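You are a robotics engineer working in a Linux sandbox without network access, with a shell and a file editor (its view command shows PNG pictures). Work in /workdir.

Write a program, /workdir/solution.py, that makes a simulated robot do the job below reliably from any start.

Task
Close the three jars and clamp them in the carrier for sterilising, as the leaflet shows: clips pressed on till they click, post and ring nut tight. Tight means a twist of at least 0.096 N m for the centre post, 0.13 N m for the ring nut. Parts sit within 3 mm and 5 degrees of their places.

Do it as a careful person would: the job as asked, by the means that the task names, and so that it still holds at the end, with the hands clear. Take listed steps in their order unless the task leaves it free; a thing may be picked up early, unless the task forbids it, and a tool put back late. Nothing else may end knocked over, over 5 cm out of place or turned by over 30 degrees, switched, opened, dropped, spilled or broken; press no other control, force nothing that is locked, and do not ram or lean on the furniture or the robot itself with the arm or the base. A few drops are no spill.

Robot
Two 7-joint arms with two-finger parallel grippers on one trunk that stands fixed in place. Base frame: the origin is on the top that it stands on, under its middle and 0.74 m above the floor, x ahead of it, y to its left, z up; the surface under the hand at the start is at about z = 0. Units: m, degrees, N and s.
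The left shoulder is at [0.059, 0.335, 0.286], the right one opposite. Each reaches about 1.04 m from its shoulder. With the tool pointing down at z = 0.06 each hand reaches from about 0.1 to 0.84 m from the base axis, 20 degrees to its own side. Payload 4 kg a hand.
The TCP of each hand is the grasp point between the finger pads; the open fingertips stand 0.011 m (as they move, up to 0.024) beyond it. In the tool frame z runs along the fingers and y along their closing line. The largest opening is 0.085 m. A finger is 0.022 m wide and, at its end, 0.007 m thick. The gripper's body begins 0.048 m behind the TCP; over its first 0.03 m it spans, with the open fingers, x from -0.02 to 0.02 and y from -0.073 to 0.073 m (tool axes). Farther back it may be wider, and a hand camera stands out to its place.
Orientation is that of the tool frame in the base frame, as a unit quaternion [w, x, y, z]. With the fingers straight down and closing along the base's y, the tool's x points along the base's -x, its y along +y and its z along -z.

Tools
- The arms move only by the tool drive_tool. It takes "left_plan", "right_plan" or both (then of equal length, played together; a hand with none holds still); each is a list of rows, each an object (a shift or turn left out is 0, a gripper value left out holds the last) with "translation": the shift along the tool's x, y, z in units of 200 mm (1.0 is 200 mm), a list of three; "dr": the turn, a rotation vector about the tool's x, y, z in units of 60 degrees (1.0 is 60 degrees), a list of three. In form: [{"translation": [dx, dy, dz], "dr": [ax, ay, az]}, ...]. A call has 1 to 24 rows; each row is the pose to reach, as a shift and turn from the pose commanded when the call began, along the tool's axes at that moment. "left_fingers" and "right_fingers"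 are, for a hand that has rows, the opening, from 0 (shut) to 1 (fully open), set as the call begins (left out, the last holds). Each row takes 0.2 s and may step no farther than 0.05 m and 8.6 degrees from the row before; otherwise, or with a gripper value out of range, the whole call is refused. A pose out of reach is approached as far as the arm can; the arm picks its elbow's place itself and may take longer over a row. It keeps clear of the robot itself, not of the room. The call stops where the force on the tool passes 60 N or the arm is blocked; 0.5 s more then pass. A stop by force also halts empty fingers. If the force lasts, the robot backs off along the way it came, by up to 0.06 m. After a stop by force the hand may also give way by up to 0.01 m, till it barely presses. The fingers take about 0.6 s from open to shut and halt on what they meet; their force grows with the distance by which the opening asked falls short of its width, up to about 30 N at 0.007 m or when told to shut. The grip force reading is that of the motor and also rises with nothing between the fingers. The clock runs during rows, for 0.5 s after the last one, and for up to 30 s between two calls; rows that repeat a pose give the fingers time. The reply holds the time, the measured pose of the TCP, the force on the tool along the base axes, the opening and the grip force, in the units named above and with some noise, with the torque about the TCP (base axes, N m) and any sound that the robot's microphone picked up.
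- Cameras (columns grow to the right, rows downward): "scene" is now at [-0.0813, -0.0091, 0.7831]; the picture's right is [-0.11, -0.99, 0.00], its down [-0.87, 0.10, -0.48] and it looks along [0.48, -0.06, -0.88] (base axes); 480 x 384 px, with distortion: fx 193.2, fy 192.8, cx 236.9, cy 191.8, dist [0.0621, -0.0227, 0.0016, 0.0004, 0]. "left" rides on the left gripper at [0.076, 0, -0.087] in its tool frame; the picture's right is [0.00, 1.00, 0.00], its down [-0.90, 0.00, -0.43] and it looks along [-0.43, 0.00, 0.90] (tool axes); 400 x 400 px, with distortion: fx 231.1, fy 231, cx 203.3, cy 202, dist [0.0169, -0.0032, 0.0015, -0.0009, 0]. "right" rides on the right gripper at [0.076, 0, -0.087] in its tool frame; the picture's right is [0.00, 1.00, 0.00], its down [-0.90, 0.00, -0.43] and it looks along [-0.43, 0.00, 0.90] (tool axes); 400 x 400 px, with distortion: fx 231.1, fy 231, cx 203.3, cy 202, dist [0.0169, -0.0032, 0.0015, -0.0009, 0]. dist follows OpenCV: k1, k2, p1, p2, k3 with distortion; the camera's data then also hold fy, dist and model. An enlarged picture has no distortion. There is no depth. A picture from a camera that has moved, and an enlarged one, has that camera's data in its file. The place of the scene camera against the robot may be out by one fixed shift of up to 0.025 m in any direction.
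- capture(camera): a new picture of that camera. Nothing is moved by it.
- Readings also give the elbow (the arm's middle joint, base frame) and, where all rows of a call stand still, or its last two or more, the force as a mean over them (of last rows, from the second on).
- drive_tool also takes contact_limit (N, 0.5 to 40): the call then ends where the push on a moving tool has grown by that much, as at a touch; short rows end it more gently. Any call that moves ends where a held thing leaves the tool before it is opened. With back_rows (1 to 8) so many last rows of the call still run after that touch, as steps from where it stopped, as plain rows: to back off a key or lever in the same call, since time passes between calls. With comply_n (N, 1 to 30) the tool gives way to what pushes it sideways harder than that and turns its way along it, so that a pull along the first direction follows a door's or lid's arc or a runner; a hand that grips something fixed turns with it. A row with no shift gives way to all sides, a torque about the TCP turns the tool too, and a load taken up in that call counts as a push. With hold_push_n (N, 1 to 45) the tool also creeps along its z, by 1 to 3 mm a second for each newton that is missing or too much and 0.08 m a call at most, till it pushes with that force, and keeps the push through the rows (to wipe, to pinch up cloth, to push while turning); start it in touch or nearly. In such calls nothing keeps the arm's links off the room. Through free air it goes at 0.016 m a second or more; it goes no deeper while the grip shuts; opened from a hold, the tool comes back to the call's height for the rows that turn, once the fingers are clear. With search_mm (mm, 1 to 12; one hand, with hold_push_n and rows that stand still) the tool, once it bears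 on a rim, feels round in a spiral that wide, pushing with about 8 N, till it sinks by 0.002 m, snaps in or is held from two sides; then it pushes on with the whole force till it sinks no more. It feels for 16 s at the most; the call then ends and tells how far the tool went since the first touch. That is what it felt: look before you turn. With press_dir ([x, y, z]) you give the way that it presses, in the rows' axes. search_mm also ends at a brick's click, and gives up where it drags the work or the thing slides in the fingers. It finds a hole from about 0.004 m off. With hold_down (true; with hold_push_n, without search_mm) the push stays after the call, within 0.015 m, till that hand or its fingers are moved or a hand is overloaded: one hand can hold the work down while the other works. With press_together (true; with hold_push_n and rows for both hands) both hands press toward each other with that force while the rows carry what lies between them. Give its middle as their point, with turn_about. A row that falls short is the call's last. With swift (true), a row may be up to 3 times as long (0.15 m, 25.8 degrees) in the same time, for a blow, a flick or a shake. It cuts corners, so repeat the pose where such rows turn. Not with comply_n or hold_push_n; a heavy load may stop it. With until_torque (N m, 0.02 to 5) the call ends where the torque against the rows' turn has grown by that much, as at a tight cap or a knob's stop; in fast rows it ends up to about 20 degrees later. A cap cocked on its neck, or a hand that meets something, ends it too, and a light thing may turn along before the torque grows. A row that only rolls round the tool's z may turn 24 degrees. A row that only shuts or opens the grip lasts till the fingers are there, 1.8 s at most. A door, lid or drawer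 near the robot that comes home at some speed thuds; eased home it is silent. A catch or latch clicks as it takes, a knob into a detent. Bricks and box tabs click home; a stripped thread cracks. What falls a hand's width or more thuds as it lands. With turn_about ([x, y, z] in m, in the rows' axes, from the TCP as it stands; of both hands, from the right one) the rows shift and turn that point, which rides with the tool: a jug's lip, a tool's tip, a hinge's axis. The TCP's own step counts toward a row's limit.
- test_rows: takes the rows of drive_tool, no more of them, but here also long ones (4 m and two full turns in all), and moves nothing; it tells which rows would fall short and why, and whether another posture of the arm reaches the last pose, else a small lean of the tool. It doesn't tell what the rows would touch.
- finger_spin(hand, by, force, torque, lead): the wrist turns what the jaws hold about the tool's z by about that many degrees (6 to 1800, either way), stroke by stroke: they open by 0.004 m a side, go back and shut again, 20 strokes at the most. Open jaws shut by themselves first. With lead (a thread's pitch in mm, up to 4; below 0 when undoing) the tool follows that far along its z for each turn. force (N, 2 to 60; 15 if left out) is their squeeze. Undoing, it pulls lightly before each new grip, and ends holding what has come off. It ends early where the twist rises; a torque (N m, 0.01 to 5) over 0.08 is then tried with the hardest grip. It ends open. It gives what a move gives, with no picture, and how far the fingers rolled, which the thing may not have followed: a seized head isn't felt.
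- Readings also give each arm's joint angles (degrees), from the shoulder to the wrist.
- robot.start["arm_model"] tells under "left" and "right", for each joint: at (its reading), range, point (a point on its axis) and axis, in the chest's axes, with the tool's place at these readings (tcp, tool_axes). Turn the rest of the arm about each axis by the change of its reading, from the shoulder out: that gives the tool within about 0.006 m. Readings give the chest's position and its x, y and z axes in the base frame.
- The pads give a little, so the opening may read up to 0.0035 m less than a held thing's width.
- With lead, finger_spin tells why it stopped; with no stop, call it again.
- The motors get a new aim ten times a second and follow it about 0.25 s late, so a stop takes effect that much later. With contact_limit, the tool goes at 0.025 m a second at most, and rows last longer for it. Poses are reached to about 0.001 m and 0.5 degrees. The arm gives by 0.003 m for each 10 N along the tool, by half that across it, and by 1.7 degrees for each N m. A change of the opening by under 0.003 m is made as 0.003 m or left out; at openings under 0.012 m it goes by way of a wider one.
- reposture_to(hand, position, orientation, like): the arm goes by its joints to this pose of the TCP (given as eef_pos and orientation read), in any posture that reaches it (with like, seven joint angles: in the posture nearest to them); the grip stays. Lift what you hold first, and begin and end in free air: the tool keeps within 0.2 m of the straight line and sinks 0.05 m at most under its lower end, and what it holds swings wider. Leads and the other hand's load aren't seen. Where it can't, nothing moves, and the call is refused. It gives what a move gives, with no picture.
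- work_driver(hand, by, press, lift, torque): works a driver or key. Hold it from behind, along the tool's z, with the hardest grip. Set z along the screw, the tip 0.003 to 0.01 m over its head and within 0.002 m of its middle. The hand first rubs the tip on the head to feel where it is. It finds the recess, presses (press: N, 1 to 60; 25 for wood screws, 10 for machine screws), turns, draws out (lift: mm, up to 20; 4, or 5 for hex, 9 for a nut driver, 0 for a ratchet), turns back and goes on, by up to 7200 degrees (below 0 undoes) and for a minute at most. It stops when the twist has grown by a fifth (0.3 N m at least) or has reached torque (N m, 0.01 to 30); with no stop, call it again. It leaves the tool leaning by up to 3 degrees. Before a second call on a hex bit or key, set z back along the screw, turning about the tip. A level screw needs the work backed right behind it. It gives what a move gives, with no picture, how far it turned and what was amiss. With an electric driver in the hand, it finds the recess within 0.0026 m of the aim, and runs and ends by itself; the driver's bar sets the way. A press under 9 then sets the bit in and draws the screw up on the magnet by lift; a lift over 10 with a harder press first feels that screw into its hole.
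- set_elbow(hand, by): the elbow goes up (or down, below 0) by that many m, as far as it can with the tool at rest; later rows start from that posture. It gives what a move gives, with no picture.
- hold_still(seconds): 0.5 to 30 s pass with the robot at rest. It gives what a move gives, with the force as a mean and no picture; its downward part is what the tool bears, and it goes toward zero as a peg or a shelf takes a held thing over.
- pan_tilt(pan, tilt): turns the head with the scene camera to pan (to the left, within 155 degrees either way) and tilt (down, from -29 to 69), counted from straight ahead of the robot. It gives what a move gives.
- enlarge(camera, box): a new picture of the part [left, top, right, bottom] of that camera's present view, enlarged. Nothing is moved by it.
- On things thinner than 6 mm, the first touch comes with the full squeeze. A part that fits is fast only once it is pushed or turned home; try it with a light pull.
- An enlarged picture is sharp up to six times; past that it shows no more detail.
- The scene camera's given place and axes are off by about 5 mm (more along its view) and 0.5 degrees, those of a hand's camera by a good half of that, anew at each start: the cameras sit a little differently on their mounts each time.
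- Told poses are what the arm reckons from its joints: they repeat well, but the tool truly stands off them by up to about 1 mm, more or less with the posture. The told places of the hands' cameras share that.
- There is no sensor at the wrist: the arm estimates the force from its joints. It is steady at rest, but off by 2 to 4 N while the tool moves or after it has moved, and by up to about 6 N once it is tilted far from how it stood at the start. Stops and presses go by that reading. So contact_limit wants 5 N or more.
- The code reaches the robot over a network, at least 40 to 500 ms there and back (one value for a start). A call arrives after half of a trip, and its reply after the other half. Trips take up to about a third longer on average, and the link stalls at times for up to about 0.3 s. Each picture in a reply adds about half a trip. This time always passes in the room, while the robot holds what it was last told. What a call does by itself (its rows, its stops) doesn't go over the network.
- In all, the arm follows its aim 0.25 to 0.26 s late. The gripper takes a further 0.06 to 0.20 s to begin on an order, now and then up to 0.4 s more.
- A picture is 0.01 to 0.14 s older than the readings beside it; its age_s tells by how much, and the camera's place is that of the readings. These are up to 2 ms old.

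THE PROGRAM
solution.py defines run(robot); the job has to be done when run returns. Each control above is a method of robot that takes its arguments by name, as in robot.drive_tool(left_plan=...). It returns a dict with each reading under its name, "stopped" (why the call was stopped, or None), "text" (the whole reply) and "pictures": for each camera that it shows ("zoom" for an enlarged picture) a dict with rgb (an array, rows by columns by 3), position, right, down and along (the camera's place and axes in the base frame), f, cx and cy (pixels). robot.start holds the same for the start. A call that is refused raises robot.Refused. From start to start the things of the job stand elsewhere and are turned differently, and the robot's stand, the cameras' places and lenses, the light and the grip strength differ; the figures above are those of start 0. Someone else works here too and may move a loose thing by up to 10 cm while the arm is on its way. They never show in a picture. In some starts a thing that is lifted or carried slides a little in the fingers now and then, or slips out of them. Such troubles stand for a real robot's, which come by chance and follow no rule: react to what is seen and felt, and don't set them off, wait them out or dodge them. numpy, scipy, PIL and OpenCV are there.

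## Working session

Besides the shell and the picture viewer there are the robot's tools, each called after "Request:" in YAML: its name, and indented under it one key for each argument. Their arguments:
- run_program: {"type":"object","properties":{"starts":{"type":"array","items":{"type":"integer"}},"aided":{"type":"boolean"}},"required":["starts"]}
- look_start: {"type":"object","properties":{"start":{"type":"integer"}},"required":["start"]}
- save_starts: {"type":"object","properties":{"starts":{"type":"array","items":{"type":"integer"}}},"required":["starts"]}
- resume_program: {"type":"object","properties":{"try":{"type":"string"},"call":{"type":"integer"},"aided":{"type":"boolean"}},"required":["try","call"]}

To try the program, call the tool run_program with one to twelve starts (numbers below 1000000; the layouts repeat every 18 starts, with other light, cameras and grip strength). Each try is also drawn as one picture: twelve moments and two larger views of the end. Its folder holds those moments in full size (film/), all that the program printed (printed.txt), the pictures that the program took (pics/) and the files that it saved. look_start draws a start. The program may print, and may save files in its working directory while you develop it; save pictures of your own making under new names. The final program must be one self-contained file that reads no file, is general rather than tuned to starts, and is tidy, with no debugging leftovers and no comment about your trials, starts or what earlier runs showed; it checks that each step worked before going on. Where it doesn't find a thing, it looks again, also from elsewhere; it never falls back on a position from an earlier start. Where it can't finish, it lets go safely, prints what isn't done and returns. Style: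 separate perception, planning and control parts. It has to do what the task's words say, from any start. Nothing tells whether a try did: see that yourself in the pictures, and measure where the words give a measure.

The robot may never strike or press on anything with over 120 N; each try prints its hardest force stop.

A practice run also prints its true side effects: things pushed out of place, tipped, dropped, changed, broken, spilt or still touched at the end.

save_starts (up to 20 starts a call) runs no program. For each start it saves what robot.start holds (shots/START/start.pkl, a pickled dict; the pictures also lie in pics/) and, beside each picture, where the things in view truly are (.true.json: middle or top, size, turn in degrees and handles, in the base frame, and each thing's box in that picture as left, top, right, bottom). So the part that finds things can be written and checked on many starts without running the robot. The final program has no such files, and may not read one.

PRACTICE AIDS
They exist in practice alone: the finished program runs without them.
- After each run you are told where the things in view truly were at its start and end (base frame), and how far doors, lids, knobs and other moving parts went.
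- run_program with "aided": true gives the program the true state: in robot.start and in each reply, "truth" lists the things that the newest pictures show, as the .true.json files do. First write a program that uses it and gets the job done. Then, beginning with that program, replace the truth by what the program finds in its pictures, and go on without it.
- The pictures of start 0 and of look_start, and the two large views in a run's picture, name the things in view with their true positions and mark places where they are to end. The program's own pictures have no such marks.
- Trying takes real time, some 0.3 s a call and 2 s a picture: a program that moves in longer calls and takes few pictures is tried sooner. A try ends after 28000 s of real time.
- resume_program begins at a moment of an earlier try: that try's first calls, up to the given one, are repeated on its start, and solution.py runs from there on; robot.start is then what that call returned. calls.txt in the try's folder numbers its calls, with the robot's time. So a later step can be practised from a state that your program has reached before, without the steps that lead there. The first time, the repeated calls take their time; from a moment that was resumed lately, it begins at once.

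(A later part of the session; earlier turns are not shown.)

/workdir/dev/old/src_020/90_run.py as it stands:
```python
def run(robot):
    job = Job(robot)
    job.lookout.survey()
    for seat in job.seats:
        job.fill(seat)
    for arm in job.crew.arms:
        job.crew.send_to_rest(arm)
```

```bash
cd /workdir; ls; wc -l src/*; cat build.sh; cat src/00_head.py src/10_geometry.py src/20_parts.py
```

```text
build.sh
dev
pics
runs
shots
solution.py
src
start0
tools
v
    36 src/00_head.py
   224 src/10_geometry.py
    90 src/20_parts.py
   114 src/30_picture.py
   128 src/32_fit.py
   208 src/34_search.py
   107 src/40_kin.py
   345 src/42_space.py
    51 src/44_views.py
    97 src/46_grips.py
   231 src/48_moves.py
   202 src/50_arm.py
   273 src/60_lookout.py
   132 src/70_handler.py
   159 src/80_job.py
    13 src/90_run.py
  2410 total
#!/bin/bash
# build.sh [experiment file [state.pkl]]: without one, the final program
cd /workdir
if [ -n "$1" ]; then cat $(ls src/*.py | grep -v 90_) dev/dbg.py "$1" > solution.py; else cat src/*.py > solution.py; fi
if [ -n "$2" ]; then echo "BLOB='$(base64 -w0 $2)'" >> solution.py; fi
python3 -m py_compile solution.py && rm -rf __pycache__
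"""Closes three jars and clamps them in the sterilising carrier.

The steps follow the leaflet: centre post, jars, seals, lids, clips, holder, ring nut.
Lengths are in metres and angles in degrees; a pose is a 4 x 4 matrix in the base frame.
"""
import contextlib
import copy
import functools
import itertools

import cv2
import numpy as np
from scipy import ndimage
from scipy.spatial import ConvexHull
from scipy.spatial.transform import Rotation

MM = 0.001
X, Y, Z = np.eye(3)


class Setback(Exception):
    """A step did not work out, but may be tried again."""


class Unreachable(Setback):
    """There is no free way to a pose."""


def persist(step, *arguments, tries=3):
    """Takes a step, and takes it again if it does not work out."""
    for _ in range(tries - 1):
        with contextlib.suppress(Setback):
            return step(*arguments)
    return step(*arguments)


# ======================================================================================
# Geometry
# ======================================================================================

def norm(v):
    v = np.asarray(v)
    return np.sqrt(np.einsum("...i,...i", v, v))


def unit(v):
    v = np.asarray(v, float)
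    return v / np.maximum(norm(v), 1e-12)[..., None]


def wrap(angle, period=360.0):
    return (angle + period / 2) % period - period / 2


def heading(angle):
    return np.array([np.cos(np.radians(angle)), np.sin(np.radians(angle)), 0.0])


def bearing(v):
    return np.degrees(np.arctan2(v[1], v[0]))


def angle_between(a, b):
    return np.degrees(np.arccos(np.clip(np.sum(unit(a) * unit(b), axis=-1), -1, 1)))


def shift(x, y=None, z=None):
    pose = np.eye(4)
    pose[:3, 3] = x if y is None else (x, y, z)
    return pose


def turn(axis, angle):
    pose = np.eye(4)
    pose[:3, :3] = Rotation.from_rotvec(unit(axis) * np.radians(angle)).as_matrix()
    return pose


def frame(origin, y_axis, z_axis):
    """The pose with this z axis and a y axis as near to the given one as can be."""
    z_axis = unit(z_axis)
    x_axis = unit(np.cross(y_axis, z_axis))
    pose = shift(origin)
    pose[:3, :3] = np.c_[x_axis, np.cross(z_axis, x_axis), z_axis]
    return pose


def inverse(pose):
    return np.linalg.inv(pose)


def carry(pose, points):
    """Points (n, 3) moved by a pose, or by each of a stack of poses."""
    points = np.asarray(points, float)
    moved = points @ np.swapaxes(pose[..., :3, :3], -1, -2)
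    return moved + (pose[..., None, :3, 3] if points.ndim > 1 else pose[..., :3, 3])


def twist(vector):
    """The small move given by a shift and a rotation vector (radians)."""
    pose = shift(vector[:3])
    pose[:3, :3] = Rotation.from_rotvec(vector[3:]).as_matrix()
    return pose


def turn_vector(a, b):
    """The rotation vector, in the axes of a, that turns pose a into pose b."""
    return Rotation.from_matrix(a[:3, :3].T @ b[:3, :3]).as_rotvec(degrees=True)


def gap(a, b):
    """The distance and the angle between two poses."""
    return norm(a[:3, 3] - b[:3, 3]), norm(turn_vector(a, b))


def turned_about(pose, point, axis, angle):
    return shift(point) @ turn(axis, angle) @ shift(-np.asarray(point)) @ pose


def line(a, b, step=0.04, angle=7.5, extra_turns=0):
    """Evenly spaced poses from just after a to b; whole turns about the vertical may be added."""
    swing = Rotation.from_matrix(b[:3, :3] @ a[:3, :3].T)
    spin = 2 * np.degrees(np.arctan2(*swing.as_quat(canonical=True)[2:]))
    lean = (Rotation.from_euler("z", -spin, degrees=True) * swing).as_rotvec(degrees=True)
    spin += 360 * extra_turns
    count = max(norm(b[:3, 3] - a[:3, 3]) / step, np.hypot(spin, norm(lean)) / angle, 1)
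    share = np.linspace(0, 1, int(np.ceil(count - 1e-6)) + 1)[1:, None]
    turns = (Rotation.from_rotvec(share * spin * Z, degrees=True)
             * Rotation.from_rotvec(share * lean, degrees=True))
    poses = np.tile(np.eye(4), (len(share), 1, 1))
    poses[:, :3, :3] = turns.as_matrix() @ a[:3, :3]
    poses[:, :3, 3] = a[:3, 3] + share * (b[:3, 3] - a[:3, 3])
    return poses


def polyline(poses, **spacing):
    return np.concatenate([line(a, b, **spacing) for a, b in zip(poses, poses[1:])])


def ticks(low, high, spacing):
    """The middles of equal stretches, none longer than spacing."""
    count = max(1, int(np.ceil((high - low) / spacing - 1e-6)))
    return low + (np.arange(count) + 0.5) * (high - low) / count


def grid(*axes):
    return np.stack(np.meshgrid(*axes, indexing="ij"), -1).reshape(-1, len(axes))


def spokes(radius, spacing):
    angles = ticks(0, 2 * np.pi, min(spacing / radius, 0.5))
    return np.c_[np.cos(angles), np.sin(angles), 0 * angles]


def edge_rows(pose, points, tangents, bulge=0.0):
    """Rows of point, tangent and bulge; the outline of a round body lies a bulge beside its centre line."""
    tangents = np.broadcast_to(tangents, points.shape) @ pose[:3, :3].T
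    return np.c_[carry(pose, points), tangents, np.full(len(points), bulge)]


class Box:
    """A box given by its extents along the axes of a pose."""

    def __init__(self, xs, ys, zs, pose=np.eye(4), scale=1.0):
        low, high = np.sort(np.array([xs, ys, zs], float) * scale).T
        self.half = (high - low) / 2
        self.pose = pose @ shift((high + low) / 2)

    def distance(self, points):
        beyond = np.abs((points - self.pose[:3, 3]) @ self.pose[:3, :3]) - self.half
        deepest = np.maximum(np.maximum(beyond[..., 0], beyond[..., 1]), beyond[..., 2])
        return norm(np.maximum(beyond, 0)) + np.minimum(deepest, 0)

    def corners(self):
        return carry(self.pose, np.array(list(itertools.product((-1, 1), repeat=3))) * self.half)

    def surface(self, spacing):
        steps = [np.linspace(-h, h, int(np.ceil(2 * h / spacing)) + 1) for h in self.half]
        points = grid(*steps)
        return carry(self.pose, points[(np.abs(points) > self.half - 1e-9).any(1)])

    def edges(self, spacing):
        rows = []
        for axis, signs in itertools.product(range(3), itertools.product((-1, 1), repeat=2)):
            if self.half[axis] > 1.5 * MM:
                along = ticks(-self.half[axis], self.half[axis], spacing)[:, None] * np.eye(3)[axis]
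                rows.append(edge_rows(self.pose, along + np.insert(signs, axis, 0) * self.half, np.eye(3)[axis]))
        return np.concatenate(rows)


class Cylinder:
    """A cylinder or tube round the z axis of a pose; its sizes are given in millimetres."""

    def __init__(self, radius, heights, bore=0.0, pose=np.eye(4)):
        self.radius, self.bore, self.pose = radius * MM, bore * MM, pose
        self.low, self.high = np.array(heights) * MM
        self.walls = [self.radius, self.bore] if bore else [self.radius]

    def distance(self, points):
        local = (points - self.pose[:3, 3]) @ self.pose[:3, :3]
        r, z = norm(local[..., :2]), local[..., 2]
        across = np.maximum(r - self.radius, self.bore - r) if self.bore else r - self.radius
        along = np.maximum(z - self.high, self.low - z)
        return np.hypot(np.maximum(across, 0), np.maximum(along, 0)) + np.minimum(np.maximum(across, along), 0)

    def surface(self, spacing):
        heights = np.linspace(self.low, self.high, int(np.ceil((self.high - self.low) / spacing)) + 1)
        circles = [(self.radius, z) for z in heights]
        circles += itertools.product(np.arange(self.bore or spacing / 2, self.radius, spacing), (self.low, self.high))
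        return carry(self.pose, np.concatenate([r * spokes(r, spacing) + z * Z for r, z in circles]))

    def edges(self, spacing):
        rows = [edge_rows(self.pose, r * spokes(r, spacing) + z * Z, np.cross(Z, spokes(r, spacing)))
                for r, z in itertools.product(self.walls, (self.low, self.high))]
        axis = ticks(self.low, self.high, spacing)[:, None] * Z
        return np.concatenate(rows + [edge_rows(self.pose, axis, Z, side * self.radius) for side in (1, -1)])


class Circle:
    """An edge alone, round the z axis of a pose; its sizes are given in millimetres."""

    def __init__(self, radius, height, pose=np.eye(4)):
        self.radius, self.height, self.pose = radius * MM, height * MM, pose

    def edges(self, spacing):
        out = spokes(self.radius, spacing)
        return edge_rows(self.pose, self.radius * out + self.height * Z, np.cross(Z, out))


class Torus:
    """A ring of round section about the z axis of a pose; its sizes are given in millimetres."""

    def __init__(self, radius, thickness, pose):
        self.radius, self.tube, self.pose = radius * MM, thickness / 2 * MM, pose

    def distance(self, points):
        local = (points - self.pose[:3, 3]) @ self.pose[:3, :3]
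        return np.hypot(norm(local[..., :2]) - self.radius, local[..., 2]) - self.tube

    def surface(self, spacing):
        out = spokes(self.radius, spacing)
        return carry(self.pose, np.concatenate([self.radius * out + self.tube * n for n in (out, -out, Z, -Z)]))

    def edges(self, spacing):
        out = spokes(self.radius, spacing)
        return np.concatenate([edge_rows(self.pose, self.radius * out, np.cross(Z, out), side * self.tube)
                               for side in (1, -1)])


def moved(solid, pose):
    twin = copy.copy(solid)
    twin.pose = pose @ solid.pose
    return twin


def nearest(solids, points):
    """The signed distance from each point to the nearest of some solids."""
    return np.min([solid.distance(points) for solid in solids], axis=0)


# ======================================================================================
# The parts
# ======================================================================================

def block(xs, ys, zs, pose=np.eye(4)):
    return Box(xs, ys, zs, pose, scale=MM)


class Kind:
    """A kind of part, in a frame that has z up and its origin under the middle when it stands.

    solids give its shape; where it is of glass, shown are the edges that can be seen and opaque
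    what hides things. A turn about z by period leaves it as it was (0: any turn does).
    rests are the directions in its frame that may point up when it lies on the table.
    colour is a hue, the spread of that hue and the least saturation.
    Rounded edges make it look smaller than it is: looks is the share that shows and the doubt about that.
    """

    def __init__(self, name, solids, period, rests=(Z,), colour=None, shown=None, opaque=None, spacing=2 * MM,
                 looks=(0.996, 0.005)):
        self.name, self.solids, self.period, self.rests, self.colour = name, solids, period, unit(rests), colour
        self.opaque = solids if opaque is None else opaque
        self.edges = np.concatenate([solid.edges(spacing) for solid in shown or solids])
        self.surface = np.concatenate([solid.surface(1.5 * spacing) for solid in solids])
        self.hull = self.surface[ConvexHull(self.surface).vertices]
        self.extents = np.c_[self.hull.min(0), self.hull.max(0)]
        self.middle = self.extents.mean(1) * (1 if period == 360 else Z)
        self.radius = norm(self.hull - self.middle).max()
        self.outline = self.surface[::len(self.surface) // 150 + 1]
        share, self.doubt = looks
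        self.edges[:, :3] = self.middle + share * (self.edges[:, :3] - self.middle)
        self.edges[:, 6] *= share


RED, ORANGE, BRASS, GREEN, PALE_GREEN = (7, 7, 0.45), (18, 6, 0.7), (41, 8, 0.78), (143, 25, 0.33), (130, 45, 0.16)
BOARD_TOP, STICK_HEIGHT = 10 * MM, 8 * MM
CARRIER_ON_BOARD = shift(0.04, 0, BOARD_TOP) @ turn(Z, 60)
RING_PLACES = [turn(Z, angle) @ shift(57 * MM, 0, 0) for angle in (0, 120, 240)]

BOARD = Kind("board", [block((-150, 150), (-350, 350), (0, 10))], 180, spacing=8 * MM)
STICKS = Kind("sticks", [block((-30, 30), (side * 8, side * 14), (-STICK_HEIGHT / MM, 0)) for side in (1, -1)], 180)
CARRIER = Kind("carrier", [Cylinder(98, (0, 6.5)), Cylinder(95, (6.5, 8.7)), Cylinder(11, (8.7, 14.3)), Cylinder(4, (14.3, 29))]
               + [Cylinder(31.2, (8.7, 18.7), 29, place) for place in RING_PLACES], 120,
               spacing=4 * MM, looks=(0.996, 0.002))
POST = Kind("post", [Cylinder(9, (0, 97)), Cylinder(4, (97, 123)), Cylinder(2.9, (123, 124.3))], 0, (Z, X), BRASS,
            looks=(0.995, 0.02))
JAR = Kind("jar", [Cylinder(27.5, (0, 66.5)), Cylinder(31, (66.5, 70.5)), Cylinder(22.5, (70.5, 80))], 0,
           (Z, X + 0.05 * Z), RED, opaque=[Cylinder(24.9, (4.5, 59.5))], looks=(0.998, 0.002),
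           shown=[Cylinder(24.9, (4.5, 59.5)), Cylinder(27.5, (1, 65)), Circle(31, 66.5), Circle(31, 70.5),
                  Circle(22.7, 70.5), Circle(21.4, 79.8), Circle(20, 78)])
SEAL = Kind("seal", [Cylinder(30.5, (0, 2.5), 23.1), block((30, 37.7), (-5, 5), (0, 2.5))], 360, colour=ORANGE,
            looks=(1.0, 0.002))
LID = Kind("lid", [Cylinder(30.7, (0, 12.3)), Cylinder(12.1, (12.3, 15))], 0, (Z, -Z), PALE_GREEN, opaque=[], looks=(0.993, 0.003),
           shown=[Cylinder(30.7, (0.2, 10.7)), Circle(29, 12.4), Circle(24.6, 0), Circle(23.7, 7.8),
                  Circle(12.1, 12.3), Circle(12.1, 15)])
CLIP = Kind("clip", [block((-34, 34), (-7, 7), (26, 28)), block((-9, 9), (-7, 7), (38, 40))]
            + [block((side * a, side * b), (-7, 7), zs) for side in (1, -1)
               for a, b, zs in ((32.4, 34, (0, 26)), (30.4, 32.4, (1, 3)), (7, 9, (28, 38)))], 180, (Z, Y, X, -Z))
HOLDER = Kind("holder", [Cylinder(14, (0, 16.2), 4.4)]
              + [block((12, 65.8), (-7.5, 7.5), (0.5, 3.8), turn(Z, angle)) for angle in (0, 120, 240)], 120, (Z, -Z), GREEN,
              looks=(0.997, 0.012))
NUT = Kind("nut", [Cylinder(13.9, (0, 14.1)), Cylinder(12, (14.1, 17.2)), Torus(15.9, 6.4, shift(0, 0, 34.1 * MM) @ turn(X, 90))],
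           180, (Z, Y, Y + 0.8 * X, Y - 0.8 * X), BRASS)

STOCK = {SEAL: 3, HOLDER: 1, JAR: 3, LID: 3, NUT: 1, POST: 1, CLIP: 3}


class Part:
    """One thing on the table, with its pose as last seen; it is lost while that pose is not to be trusted."""

    def __init__(self, kind, pose):
        self.kind, self.pose = kind, pose
        self.held = self.lost = self.fitted = False

    def middle(self):
        return carry(self.pose, self.kind.middle)

    def placed(self, solids):
        return [moved(solid, self.pose) for solid in solids]

    def tilt(self):
        return angle_between(self.pose[:3, 2], Z)

    def foot(self):
        return carry(self.pose, self.kind.hull)[:, 2].min()

    def bounds(self):
        return Box(*self.kind.extents, self.pose)
```

```bash
cd /workdir; cat src/80_job.py src/90_run.py; cat dev/dbg.py dev/all.py
```

```text
# ======================================================================================
# Control: the job
# ======================================================================================

POST_TORQUE, NUT_TORQUE = 0.15, 0.2
THREAD_PITCH = 1.25 * MM
CLIP_PUSHES = (15, 25, 35, 45)


class Fitter:
    """Fits a part that hangs lined up over its seat, each kind in its own way, and makes sure that it is home."""

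    def __init__(self, handler):
        self.handler, self.lookout = handler, handler.lookout

    def fit(self, move, seat):
        arm, part = move.arm, move.part
        goal = self.handler.line_up(arm, seat, move.goals)
        ways = {POST: self.screw_post, SEAL: self.roll_seal, LID: self.seat_lid, CLIP: self.press_clip, NUT: self.screw_nut}
        ways.get(part.kind, self.slip_on)(arm, goal)
        self.handler.let_go(arm, move.grip.opening)
        part.pose = goal
        if part.kind in (JAR, SEAL, HOLDER):
            self.lookout.check_seat(arm, part)
        part.fitted, seat.part = True, part

    def slip_on(self, arm, goal):
        self.handler.insert(arm, goal, 3 * MM)

    def roll_seal(self, arm, goal):
        way = way_in(SEAL, goal) @ inverse(arm.load.hold)
        arm.move(way[0], step=5 * MM)
        if arm.drive(polyline(way, step=2.5 * MM, angle=2.5), contact_limit=20)["stopped"]:
            raise Setback("the seal catches on the jar's neck")

    def seat_lid(self, arm, goal):
        if self.handler.insert(arm, goal, 5 * MM) > 1.2 * MM and self.handler.lower(arm, goal, 15) > 2.5 * MM:
            raise Setback("the lid does not come down on its seal")

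    def press_clip(self, arm, goal):
        clicks = arm.link.clicks
        self.handler.insert(arm, goal, 6 * MM)
        for push in CLIP_PUSHES:
            if arm.link.clicks == clicks:
                arm.stay(6, hold_push_n=push)
        if arm.link.clicks == clicks:
            raise Setback("the clip does not click")

    def start_thread(self, arm, goal):
        """Sets the load on its stud, with the tool along it, and returns about how far it has to turn."""
        height = self.handler.insert(arm, goal, 12.5 * MM if arm.load.part.kind is NUT else 9 * MM)
        load, tool = arm.load, arm.aim
        if pitch(tool) > 1.5 or norm(load.hold[:2, 3]) > 2 * MM:
            arm.stay(1, opening=load.opening + 0.012)
            arm.move(frame(np.r_[load.part.pose[:2, 3], tool[2, 3]], tool[:3, 1], -Z), step=2 * MM, settle=1)
            arm.load = Load(load.opening, load.part, inverse(arm.tool) @ load.part.pose, load.origin)
            arm.load.seen = arm.load.hold
        return 360 * height / THREAD_PITCH

    @staticmethod
    def tighten(stroke, expected):
        """Makes strokes till two in a row are ended by the twist; returns the angle, and whether it is as expected."""
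        turned, stops = 0, 0
        while stops < 2 and turned < expected + 900:
            angle, stopped = stroke()
            turned += max(angle, 5)
            stops = stopped * (stops * (angle < 30) + 1)
        return turned, stops == 2 and turned > expected - 600

    def screw_post(self, arm, goal):
        expected = self.start_thread(arm, goal)
        turned, tight = self.tighten(lambda: arm.spin(720, THREAD_PITCH, torque=POST_TORQUE), expected)
        if not tight:
            while turned > -360 and not arm.holds(arm.load.opening):
                turned -= max(abs(arm.spin(-720, THREAD_PITCH)[0]), 90)
            arm.close_on(arm.load.opening)
            raise Setback("the post does not screw down")

    @staticmethod
    def nut_stroke(arm, axis, way=1):
        """Takes a fresh hold of the nut's ring, half a turn back if the wrist needs that, and gives it a quarter turn."""
        if arm.kinematics.roll_room(arm.posture, way) < 105:
            arm.stay(1, opening=0.05)
            arm.wind(axis, -180 * way, 7.5)
        else:
            arm.stay(1, opening=0.016)
        if not arm.close_on(arm.load.opening):
            raise Setback("the fingers did not close on the nut's ring")
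        before = arm.tool
        stopped = arm.wind(axis, 90 * way, 3.75, THREAD_PITCH, until_torque=NUT_TORQUE if way > 0 else 1.0)["stopped"]
        return abs(turn_vector(before, arm.tool)[2]), bool(stopped)

    def screw_nut(self, arm, goal):
        expected = self.start_thread(arm, goal)
        axis = arm.load.part.pose[:3, 3]
        turned, tight = self.tighten(lambda: self.nut_stroke(arm, axis), expected)
        if not tight:
            for _ in range(int(turned / 90) + 2):
                self.nut_stroke(arm, axis, -1)
            raise Setback("the nut does not screw down")


class Job:
    """Fills the seats one after the other, and recovers from what goes wrong."""

    MOVES, DEAD_ENDS = 12, 3

    def __init__(self, robot):
        self.link = Link(robot)
        self.crew = Crew(self.link, find_board(self.link))
        self.lookout, self.planner = Lookout(self.crew), Planner(self.crew.space)
        self.handler = Handler(self.crew, self.lookout)
        self.fitter, self.seats = Fitter(self.handler), assembly(self.lookout.carrier)

    def next_move(self, seat):
        """Plans a move; where there is none, the parts in question are marked to be measured anew."""
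        self.lookout.find_again(seat.kind)
        try:
            return self.planner.next_move(seat, self.crew.arms_for)
        except Unreachable:
            for part in self.crew.space.loose(seat.kind):
                part.lost = True
            raise

    def make(self, move, seat):
        try:
            self.handler.pick(move)
            if move.seats:
                self.fitter.fit(move, seat)
            else:
                self.handler.set_down(move.arm, move.goals)
        except Setback as setback:
            print(f"Setback: {setback}.")
            self.planner.failed.append((move.arm, move.part, move.grip))
            self.handler.clear_hand(move.arm)

    def fill(self, seat):
        for _ in range(self.MOVES):
            self.make(persist(self.next_move, seat, tries=self.DEAD_ENDS), seat)
            if seat.part:
                return
        raise Setback(f"the {seat.kind.name} could not be fitted")

    def do(self):
        self.lookout.survey()
        for seat in self.seats:
            self.fill(seat)

    def wind_up(self):
        """Leaves both hands empty and out of the way."""
        for arm in self.crew.arms:
            with contextlib.suppress(Setback):
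                self.handler.clear_hand(arm)
                self.crew.send_to_rest(arm)

    def undone(self):
        return [seat.kind.name for seat in self.seats if not seat.part]


def run(robot):
    try:
        job = Job(robot)
    except Setback as setback:
        print(f"Nothing is done: {setback}.")
        return
    try:
        job.do()
    except Setback as setback:
        print(f"Giving up: {setback}.")
    finally:
        job.wind_up()
        print(f"Not fitted: {', '.join(job.undone())}." if job.undone() else "The jars are closed and clamped.")
import sys, resource, pickle, time, json, os, base64, traceback, glob
from PIL import Image, ImageDraw
np.set_printoptions(precision=1,suppress=True,linewidth=200)
KINDS={k.name:k for k in (BOARD,STICKS,CARRIER,POST,JAR,SEAL,LID,CLIP,HOLDER,NUT)}
class D:
    setbacks=0; n=0; t=0.0; truth=[]; lines=[]; fits=[]; job=None; pics=0; things={}
def log(*a,loud=False):
    s=f'[{D.n}|{D.t:.0f}s] '+' '.join(str(x) for x in a)
    with open('log.txt','a') as f: f.write(s+'\n')
    if loud: print(s)
def pp(pose):
    return '(%.1f,%.1f,%.1f|y%.1f t%.1f)'%(*(pose[:3,3]*1e3),bearing(pose[:3,0]),angle_between(pose[:3,2],Z))
def true_near(kind,point):
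    c=[t for t in D.truth if t['name'].split()[-1]==kind.name or (kind is CARRIER and 'base' in t['name'])]
    if not c: return ''
    t=min(c,key=lambda t:norm(np.array(t['centre'])-point))
    return 'TRUE(%.0f,%.0f,%.0f|y%.0f t%.0f z%.0f-%.0f)'%(*(np.array(t['centre'])*1e3),t.get('yaw',0),t.get('tilt',0),*(np.array(t['foot_top_z'])*1e3))
_call=Link.call
def call(self,name,**k):
    D.n+=1
    try: r=_call(self,name,**k)
    except Setback as e: log('!! REFUSED',str(e)[:140],loud=True); raise
    D.t=r.get('time_s',D.t)
    if r.get('truth'): D.truth=r['truth']
    D.camera=k.get('camera')
    extra=[l for l in r['text'].split('\n') if l and not l.startswith(('left_','right_','chest','head','time_s')) and 'joints allow' not in l]
    side='left' if 'left_plan' in k else 'right' if 'right_plan' in k else k.get('hand')
    if side:
        opts={a.replace(side+'_',''):round(b,3) for a,b in k.items() if not a.endswith('plan') and a not in('position','orientation','like','hand')}
        log('    .',name[:5],side[0],len(k.get(side+'_plan',())),opts or '',np.array(r[side+'_eef_pos'])*1e3,'F',r[side+'_wrist_force'],'Mz',r[side+'_moment'][2],'o',r[side+'_opening'],'g',r[side+'_gripper_force'],[e[:110] for e in extra] or '')
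        if r.get('stopped') and not({'contact_limit','until_torque','torque','search_mm'}&set(k)): log('!!',name,r['stopped'][:100],loud=True); log('   posture',r[side+'_joint angles'])
    return r
Link.call=call
_pinit=Picture.__init__
def pinit(self,data,camera,tool=np.eye(4),hand=()):
    _pinit(self,data,camera,tool,hand); self.n=D.n
    os.makedirs('p',exist_ok=True)
    pickle.dump(dict(data={k:(np.asarray(v) if k=='rgb' else v) for k,v in data.items()},side=D.camera,tool=tool,mount=camera.mount,error=camera.error,cast=camera.cast,hand=[(s.half,s.pose) for s in hand],truth=D.truth),open(f'p/{D.n}.pkl','wb'))
Picture.__init__=pinit
def overlay(fit,tag,k=2):
    ims=[]
    for t in fit.traces:
        miss,w=t.match(fit.pose,0.0004)
        im=(255*(t.picture.rgb/255)**(1/1.3)).astype(np.uint8); im=cv2.resize(im,None,fx=k,fy=k,interpolation=cv2.INTER_CUBIC)
        for p,ww in zip(t.pixels,w):
            cv2.circle(im,tuple(int(round(v*16)) for v in (p+0.5)*k-0.5),int(16*1.0),(0,255,255) if ww>0.35 else (255,0,255),-1,cv2.LINE_AA,4)
        ims.append(im[:800,:800])
    if ims:
        os.makedirs('o',exist_ok=True); h=min(i.shape[0] for i in ims)
        Image.fromarray(np.concatenate([i[:h] for i in ims],1)).save(f'o/{D.n:04d}_{tag}.jpg',quality=88)
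def state(job):
    parts=job.crew.space.parts
    return dict(n=D.n,board=job.crew.space.board,parts=[(p.kind.name,p.pose,p.held,p.lost,p.fitted) for p in parts],
        seats=[parts.index(s.part) if s.part in parts else None for s in job.seats],model=job.link.robot.start['arm_model'],
        arms=[dict(aim=a.aim,error=a.camera.error,mount=a.camera.mount,cast=a.camera.cast,rest=a.rest_posture,resting=a.resting,opening=a.load.opening,hold=a.load.hold,part=parts.index(a.load.part) if a.load.part else None) for a in job.crew.arms])
_fit=Lookout.fit
def fit(self,part,pictures,ties,guess=None,**o):
    f=_fit(self,part,pictures,ties,guess,**o); tag=('held_' if part.held else '')+part.kind.name
    log('  fit',tag,'%.2f/%d c%.2f'%(f.score,f.support,clarity(f)),pp(f.pose),'d',(carry(f.pose,part.kind.middle)-carry(f.guess,part.kind.middle))*1e3,'%.1f'%gap(f.pose,f.guess)[1],true_near(part.kind,part.middle()))
    overlay(f,tag+str(len(glob.glob(f'o/{D.n:04d}_*')))); pickle.dump(dict(kind=part.kind.name,guess=f.guess,pose=f.pose,ties=ties,pics=[p.n for p in pictures],held=part.held,parts=[(p.kind.name,p.pose,p.held,p.lost,p.fitted) for p in self.space.parts if p is not part]),open(f'p/fit{D.n}_{tag}.pkl','wb'))
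    return f
Lookout.fit=fit
_identify=identify
def identify(kind,point,pictures,*a,**k):
    f=_identify(kind,point,pictures,*a,**k); ok=clarity(f)
    log('  identify',kind.name,'%.2f'%f.score,'c%.2f'%ok,pp(f.pose),'mid',carry(f.pose,kind.middle)*1e3,true_near(kind,point),[p.n for p in pictures]); overlay(f,'id_'+kind.name,1)
    return f
def traced(cls,name,say,loud=False):
    inner=getattr(cls,name)
    def outer(self,*a,**k):
        c=time.process_time()
        try: r=inner(self,*a,**k)
        except Setback as e:
            log(name,'SETBACK',e); raise
        log(name,say(self,r,*a),'cpu %.1f'%(time.process_time()-c),loud=loud); return r
    setattr(cls,name,outer)
def say_move(m): return f'{m.arm.side} {m.part.kind.name} {pp(m.part.pose)} w{m.grip.width*1e3:.0f}/{gap(m.grip.pose,m.grip.approach)[1]:.0f} pitch {pitch(m.part.pose@m.grip.approach):.0f}->{pitch(m.goals[0]@m.grip.pose):.0f} {"SEAT" if m.seats else "DOWN"} {pp(m.goals[0])} cost {m.cost:.0f}'
traced(Planner,'next_move',lambda s,r,*a:say_move(r))
traced(Lookout,'calibrate',lambda s,r,arm:f'{arm.side} {arm.camera.error[:3,3]*1e3} {turn_vector(np.eye(4),arm.camera.error).round(2).tolist()} carrier {pp(s.carrier.pose)}')
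traced(Lookout,'survey',lambda s,r:f'board {pp(s.space.board)} missing {[k.name for k in STOCK if s.missing(k)]}',loud=True)
traced(Handler,'lower',lambda s,r,*a:'%.1f mm above'%(r*1e3))
traced(Handler,'pick',lambda s,r,*a:'')
traced(Lookout,'search',lambda s,r,scan,places,leans,dis:f'{len(places)} places leans {leans} dismissed {len(dis)} missing {[k.name for k in STOCK if s.missing(k)]}')
traced(Lookout,'find_carrier',lambda s,r,*a:pp(s.carrier.pose))
_tighten=Fitter.tighten
def tighten(stroke,expected):
    L=[]
    def s2(): L.append(stroke()); return L[-1]
    r=_tighten(s2,expected); log('tighten %.0f'%expected,' '.join('%.0f%s'%(a,'!'*b) for a,b in L),r[1],loud=True); return r
Fitter.tighten=staticmethod(tighten)
_seat=Lookout.check_seat
def check_seat(self,arm,part): log('check_seat'); return _seat(self,arm,part)
Lookout.check_seat=check_seat
_let=Handler.let_go
def let_go(arm,opening):
    part=arm.load.part; _let(arm,opening)
    if part and part.kind in(POST,LID,CLIP,NUT) and part.pose[2,3]>0.02: D.job.lookout.fit(part,[arm.shoot(part.middle(),part.kind.radius+0.01)],leeway(4,6))
Handler.let_go=staticmethod(let_go)
_jinit=Job.__init__
def jinit(self,robot): _jinit(self,robot); D.job=self
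Job.__init__=jinit
traced(Handler,'line_up',lambda s,r,*a:pp(r))
def say_hold(s,r,arm,*a):
    l=arm.load; return 'hold %s seen %s'%(pp(l.hold),pp(l.seen))
traced(Lookout,'measure_hold',say_hold)
_follow=Lookout.follow_hold
def follow(self,arm):
    l=arm.load; _follow(self,arm)
    if arm.load is not l: log('SLID',l.part.kind.name,(carry(arm.load.hold,l.part.kind.middle)-carry(l.hold,l.part.kind.middle))*1e3,turn_vector(l.hold,arm.load.hold),loud=True)
Lookout.follow_hold=follow
traced(Arm,'view',lambda s,r,*a:s.side)
class Enough(Exception): pass
_clear=Handler.clear_hand
def clear(self,arm):
    if not sys.exc_info()[0]: return _clear(self,arm)
    D.setbacks+=1; log('CLEAR HAND',traceback.format_exc().strip().split('\n')[-1][:130])
    if D.setbacks>globals().get('LIMIT',9): raise Enough()
    return _clear(self,arm)
Handler.clear_hand=clear
_fill=Job.fill
def fill(self,seat):
    r=_fill(self,seat); self.link.call('hold_still',seconds=0.5)
    pickle.dump(state(self),open(f'state{D.n}.pkl','wb')); log('DONE',seat.kind.name,seat.part and pp(seat.part.pose),seat.part and true_near(seat.kind,seat.part.middle())); return r
Job.fill=fill
def restore(robot,blob):
    S=pickle.loads(base64.b64decode(blob)); D.n=S['n']+3
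    start=robot.start; start['arm_model']=S['model']; start.setdefault('pictures',{})
    for side in('left','right'): start['pictures'][side]=robot.capture(camera=side)['pictures'][side]
    r=robot.hold_still(seconds=0.5); start.update({k:v for k,v in r.items() if k!='pictures'})
    global find_board
    find_board=lambda link:S['board']
    job=Job(robot); space=job.crew.space; space.parts=[]
    for name,pose,*flags in S['parts']:
        p=job.lookout.carrier if name=='carrier' else Part(KINDS[name],pose)
        p.pose=pose; p.held,p.lost,p.fitted=flags; space.parts.append(p)
    for seat,i in zip(job.seats,S['seats']): seat.part=None if i is None else space.parts[i]
    for a,s in zip(job.crew.arms,S['arms']):
        a.aim,a.camera.error,a.camera.mount,a.resting=s['aim'],s['error'],s['mount'],s['resting']
        a.camera.cast,a.rest_posture=s['cast'],s['rest']
        a.load=Load(s['opening'],None if s['part'] is None else space.parts[s['part']],s['hold'])
    return job
def checkpoint(job):
    job.link.call('hold_still',seconds=0.5); pickle.dump(state(job),open(f'state{D.n}.pkl','wb')); log('CHECKPOINT')
def begin(robot):
    if 'BLOB' in globals(): return restore(robot,BLOB)
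    job=Job(robot); job.lookout.survey(); checkpoint(job); return job
def run(robot):
    t0=time.time()
    try:
        job=begin(robot)
        for seat in job.seats:
            if not seat.part: job.fill(seat)
        job.wind_up()
    except Exception: log(traceback.format_exc()[-500:],loud=True)
    log('END real %.0f min cpu %.0f min rss %.0f MB'%((time.time()-t0)/60,time.process_time()/60,resource.getrusage(resource.RUSAGE_SELF).ru_maxrss/1024),loud=True)
```

```bash
cd /workdir; cat src/50_arm.py src/70_handler.py
```

```text
# ======================================================================================
# Control: one arm
# ======================================================================================

def read_pose(position, orientation):
    pose = shift(position)
    pose[:3, :3] = Rotation.from_quat(np.roll(orientation, -1)).as_matrix()
    return pose


class Link:
    """The connection to the robot; it keeps the newest readings and counts the clicks that were heard."""

    def __init__(self, robot):
        self.robot, self.readings, self.at_rest, self.clicks = robot, robot.start, True, 0

    def call(self, name, **arguments):
        try:
            reply = getattr(self.robot, name)(**arguments)
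        except self.robot.Refused as refusal:
            raise Unreachable(f"{name} was refused: {refusal}") from refusal
        self.clicks += "snap" in reply["text"]
        if "left_eef_pos" in reply:
            self.readings, self.at_rest = reply, name == "hold_still"
        return reply

    def settle(self):
        """Lets the arms come fully to rest, so that the readings stay true."""
        if not self.at_rest:
            self.call("hold_still", seconds=0.5)


class Arm:
    """Moves one arm. aim is the pose last commanded, tool the pose last measured."""

    MAX_ROWS = 24

    def __init__(self, link, side):
        self.link, self.side, self.sign = link, side, 1 if side == "left" else -1
        start = link.robot.start
        chest = frame(start["chest position"], *start["chest axes"][1:])
        self.kinematics = Kinematics(start["arm_model"][side], chest)
        self.aim = self.tool
        self.load = Load(FULL_OPENING)
        self.camera = Camera(start["pictures"][side], self.tool)
        self.router, self.resting, self.rest_posture = None, False, self.posture

    def reading(self, name):
        return np.array(self.link.readings[f"{self.side}_{name}"])

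    @property
    def tool(self):
        return read_pose(self.reading("eef_pos"), self.reading("orientation"))

    @property
    def posture(self):
        return self.reading("joint angles")

    @property
    def opening(self):
        return float(self.reading("opening"))

    def holds(self, width):
        """Whether the fingers press on something of about this width."""
        return -4.5 * MM < self.opening - width < 3 * MM and self.reading("gripper_force") > 8

    def drive(self, poses, opening=None, **options):
        """Runs through poses as rows, till the arm is stopped or falls short, and returns the last reply."""
        for first in range(0, len(poses), self.MAX_ROWS):
            batch = poses[first:first + self.MAX_ROWS]
            options[f"{self.side}_plan"] = [
                {"translation": (carry(inverse(self.aim), pose[:3, 3]) / 0.2).tolist(),
                 "dr": (turn_vector(self.aim, pose) / 60).tolist()} for pose in batch]
            if opening is not None:
                options[f"{self.side}_fingers"] = float(np.clip(opening / FULL_OPENING, 0, 1))
            reply = self.link.call("drive_tool", **options)
            self.aim = batch[-1]
            distance, angle = gap(self.aim, self.tool)
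            if reply["stopped"] or "hold_push_n" in options or distance > 4 * MM or angle > 2:
                self.aim = self.tool
                break
        return reply

    def move(self, pose, step=0.04, settle=0, **options):
        return self.drive(list(line(self.aim, pose, step)) + [pose] * settle, **options)

    def stay(self, rows=2, **options):
        return self.drive([self.aim] * rows, **options)

    def wind(self, point, angle, step, lead=0.0, **options):
        """Turns the tool clockwise round the vertical through a point, by step in each row, sinking by lead for each turn."""
        angles = np.linspace(0, angle, int(np.ceil(abs(angle) / step)) + 1)[1:]
        return self.drive([lifted(turned_about(self.aim, point, -Z, turned), -lead * turned / 360) for turned in angles], **options)

    def spin(self, angle, lead, **options):
        """Spins a round thing between the fingers; returns the angle and whether its twist ended that."""
        reply = self.link.call("finger_spin", hand=self.side, by=angle, force=20, lead=np.sign(angle) * lead / MM, **options)
        self.aim = self.tool
        return reply["fingers rolled"], bool(reply["stopped"])

    def swing(self, posture):
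        """Goes to a posture by the joints, in stretches short enough to be taken as planned. Tells if it got there."""
        start = self.posture
        count = int(np.abs((posture - start) * [1, 1, 1, 1, 1, 1, 0.25]).max() / 35) + 1
        for between in np.linspace(start, posture, count + 1)[1:]:
            pose = self.kinematics.forward(between[None])[0][0]
            quaternion = np.roll(Rotation.from_matrix(pose[:3, :3]).as_quat(), 1)
            try:
                reply = self.link.call("reposture_to", hand=self.side, position=pose[:3, 3].tolist(),
                                       orientation=quaternion.tolist(), like=between.tolist())
            except Unreachable:
                self.router.refused.append(between)
                return False
            self.aim = self.tool if reply["stopped"] else pose
            if reply["stopped"]:
                self.router.refused.append(between)
                raise Setback(f"the {self.side} arm was stopped: {reply['stopped']}")
            if np.abs(self.posture - between).max() > 20:
                return False
        return True

    def glide(self, path):
        """Goes along a path of poses. Tells if it got to the end."""
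        stopped = self.drive(path)["stopped"]
        if stopped:
            raise Setback(f"the {self.side} arm was stopped: {stopped}")
        return gap(self.aim, path[-1])[0] < 6 * MM

    def travel(self, plan):
        """Follows the route that plan gives, and asks for a new one where the arm does not move as foreseen."""
        for _ in range(4):
            route = plan()
            if not route:
                break
            if all(self.swing(where) if how == "joints" else self.glide(where) for how, where in route):
                return
        raise Unreachable(f"there is no free way for the {self.side} arm")

    def go(self, *legs, patience=40):
        """Goes to the first pose, in a posture from which the others can be reached in turn."""
        self.travel(lambda: self.router.route(legs, self.load, patience))

    def true_up(self, pose):
        """Takes out the small error with which the arm has come to rest."""
        self.link.settle()
        distance, angle = gap(pose, self.tool)
        if distance > 0.9 * MM or angle > 0.8:
            self.aim = self.tool
            self.move(pose, settle=1)

    def set_opening(self, opening):
        self.stay(1, opening=opening)
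        self.load = Load(opening)

    def close_on(self, width):
        """Closes the fingers on something of this width, and tells whether they hold it."""
        self.stay(1, opening=max(width - 0.015, 0))
        return self.holds(width)

    def shoot(self, target, radius):
        """A picture of a ball round a point, from where the hand is."""
        self.link.settle()
        reply = self.link.call("enlarge", camera=self.side, box=self.camera.window(self.tool, target, radius))
        return Picture(reply["pictures"]["zoom"], self.camera, self.tool, hand_solids(self.opening))

    def view(self, target, radius, height, **wishes):
        """Brings the camera to a good place for a picture of a ball round a point, and takes it."""
        poses = list(itertools.islice(view_poses(self, target, radius, height, **wishes), 6))
        ways = list(itertools.product((self.router.by_rows, self.router.by_joints), poses))
        self.travel(lambda: next(filter(None, (way([pose], self.load) for way, pose in ways)), None))
        return self.shoot(target, radius)


class Crew:
    """The two arms. One works while the other rests out of its way."""

    RESTS = {"left": shift(0.08, 0.42, 0.33) @ turn(Z, 150) @ DOWN, "right": shift(0.17, -0.26, 0.44) @ turn(Z, 180) @ DOWN}

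    def __init__(self, link, board):
        self.arms = [Arm(link, side) for side in self.RESTS]
        self.space = Workspace(self.arms, board)
        for arm in self.arms:
            arm.router = Router(arm, self.space)

    def send_to_rest(self, arm):
        if not arm.resting:
            arm.go(self.space.board @ self.RESTS[arm.side], patience=600)
            arm.resting, arm.rest_posture = True, arm.posture

    def call_on(self, arm):
        for other in self.arms:
            if other is not arm:
                self.send_to_rest(other)
        arm.resting = False
        return arm

    def arms_for(self, point):
        """Both arms, the handier for a point first; near the middle that is the one at work."""
        aside = carry(inverse(self.space.board), point)[1]
        return sorted(self.arms, key=lambda arm: 0.24 * arm.resting - aside * arm.sign)


# ======================================================================================
# Control: picking and placing
# ======================================================================================

TOUCH = 6.0


class Handler:
    """Takes parts up and sets them down."""

    PROBES = [0 * X] + [radius * MM * heading(angle + 30 * ring) for ring, radius in enumerate((1.1, 2.2))
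                        for angle in (0, 180, 60, 240, 120, 300)]

    def __init__(self, crew, lookout):
        self.crew, self.space, self.lookout = crew, crew.space, lookout

    def pick(self, move):
        """Takes the part of a move and lifts it a little."""
        arm, part, grip = self.crew.call_on(move.arm), move.part, move.grip
        arm.set_opening(grip.opening)
        arm.go(*move.way)
        self.lookout.confirm(arm, part)
        try:
            self.close_in(arm, part, grip)
        except Setback:
            self.let_go(arm, grip.opening)
            raise
        self.lookout.measure_hold(arm, part, grip.width)
        arm.move(lifted(arm.aim, 0.025), step=0.008)
        self.check_hold(arm)

    def close_in(self, arm, part, grip):
        tool = part.pose @ grip.approach
        reply = arm.drive(polyline([arm.aim, backed_off(tool, 0.8 * BACK_OFF), tool], step=0.01), contact_limit=8)
        if reply["stopped"] and gap(arm.tool, tool)[0] > 2 * MM:
            self.lookout.doubt(tool[:3, 3])
            raise Setback(f"the hand met something on its way to the {part.kind.name}")
        arm.true_up(tool)
        if not arm.close_on(grip.width):
            part.lost = True
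            raise Setback(f"the fingers did not close on the {part.kind.name}")
        part.pose = tool @ inverse(grip.pose)

    @staticmethod
    def feel_hold(arm):
        part = arm.load.part
        part.pose = arm.tool @ arm.load.hold
        if not arm.holds(arm.load.opening):
            raise Setback(f"the {part.kind.name} has slipped out")

    def check_hold(self, arm):
        """Makes sure that the load is still in the fingers, and follows it where it has slid."""
        self.feel_hold(arm)
        self.lookout.follow_hold(arm)

    def carry_to(self, arm, goals, height, way=lambda goal: [goal]):
        """Brings the load to a height above the first goal that it can get to along its way, and returns that goal."""
        for goal in goals[:5]:
            tools = way(goal) @ inverse(arm.load.hold)
            with contextlib.suppress(Unreachable):
                arm.go(lifted(goal @ inverse(arm.load.hold), height), *tools, backed_off(tools[-1]))
                self.check_hold(arm)
                return goal
        raise Setback(f"there is no free way with the {arm.load.part.kind.name}")

    def lower(self, arm, goal, force=TOUCH):
        """Lowers the load onto a goal till it touches, and returns by how much it stays above."""
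        tool = goal @ inverse(arm.load.hold)
        touched = arm.move(lifted(tool, -8 * MM), step=3 * MM, contact_limit=force)["stopped"]
        self.feel_hold(arm)
        if not touched:
            raise Setback(f"the {arm.load.part.kind.name} finds nothing to rest on")
        return arm.tool[2, 3] - tool[2, 3]

    @staticmethod
    def let_go(arm, opening):
        if arm.load.part:
            arm.load.part.held = False
        arm.set_opening(opening)
        arm.move(backed_off(arm.aim), step=0.015)

    def set_down(self, arm, goals):
        """Sets the load down, to be looked at again as it has come to rest."""
        part, goal = arm.load.part, self.carry_to(arm, goals, 0.02)
        if self.lower(arm, goal) > 8 * MM:
            self.lookout.doubt(goal[:3, 3])
        self.let_go(arm, min(arm.load.opening + 0.02, FULL_OPENING))
        part.lost = True

    def line_up(self, arm, seat, goals):
        """Brings the load just over its seat, by pictures of both, and returns the pose in which it is to end."""
        self.carry_to(arm, goals, seat.rise + 0.016, functools.partial(way_in, seat.kind))
        self.lookout.sight(arm, seat.support())
        goal = seat.nearest_pose(arm.load.part.pose)
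        above = lifted(goal, seat.rise + 4 * MM)
        arm.move(above @ inverse(arm.load.hold), step=0.008, settle=1)
        self.check_hold(arm)
        arm.true_up(above @ inverse(arm.load.hold))
        return goal

    def insert(self, arm, goal, slack):
        """Lowers the lined-up load to within slack of a goal, and returns by how much it stays above.

        Where it catches, it is tried a little to each side.
        """
        above = arm.aim
        for offset in self.PROBES:
            if offset.any():
                arm.drive([above, shift(offset) @ above])
            if (height := self.lower(arm, shift(offset) @ goal)) < slack:
                return height
        raise Setback(f"the {arm.load.part.kind.name} does not go down")

    def clear_hand(self, arm):
        """After a setback: puts what the hand still holds back where it came from, or else down where it is."""
        load = arm.load
        if not load.part:
            return
        if arm.holds(load.opening):
            with contextlib.suppress(Setback):
                arm.move(lifted(arm.aim, 0.03), step=0.01, contact_limit=20)
                self.check_hold(arm)
                return self.set_down(arm, [load.origin])
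        if arm.holds(load.opening):
            arm.move(lifted(arm.aim, -arm.aim[2, 3]), step=0.01, contact_limit=TOUCH)
        load.part.pose, load.part.held, load.part.lost = arm.tool @ load.hold, False, True
        arm.set_opening(min(load.opening + 0.012, FULL_OPENING))
        tools = arm.aim[None]
        if arm.load.lowest(tools)[0] < self.space.clutter() + 0.01 or self.space.hand_room(tools, arm.load)[0] < 0.025:
            arm.move(backed_off(arm.aim), step=0.015, contact_limit=10)
```

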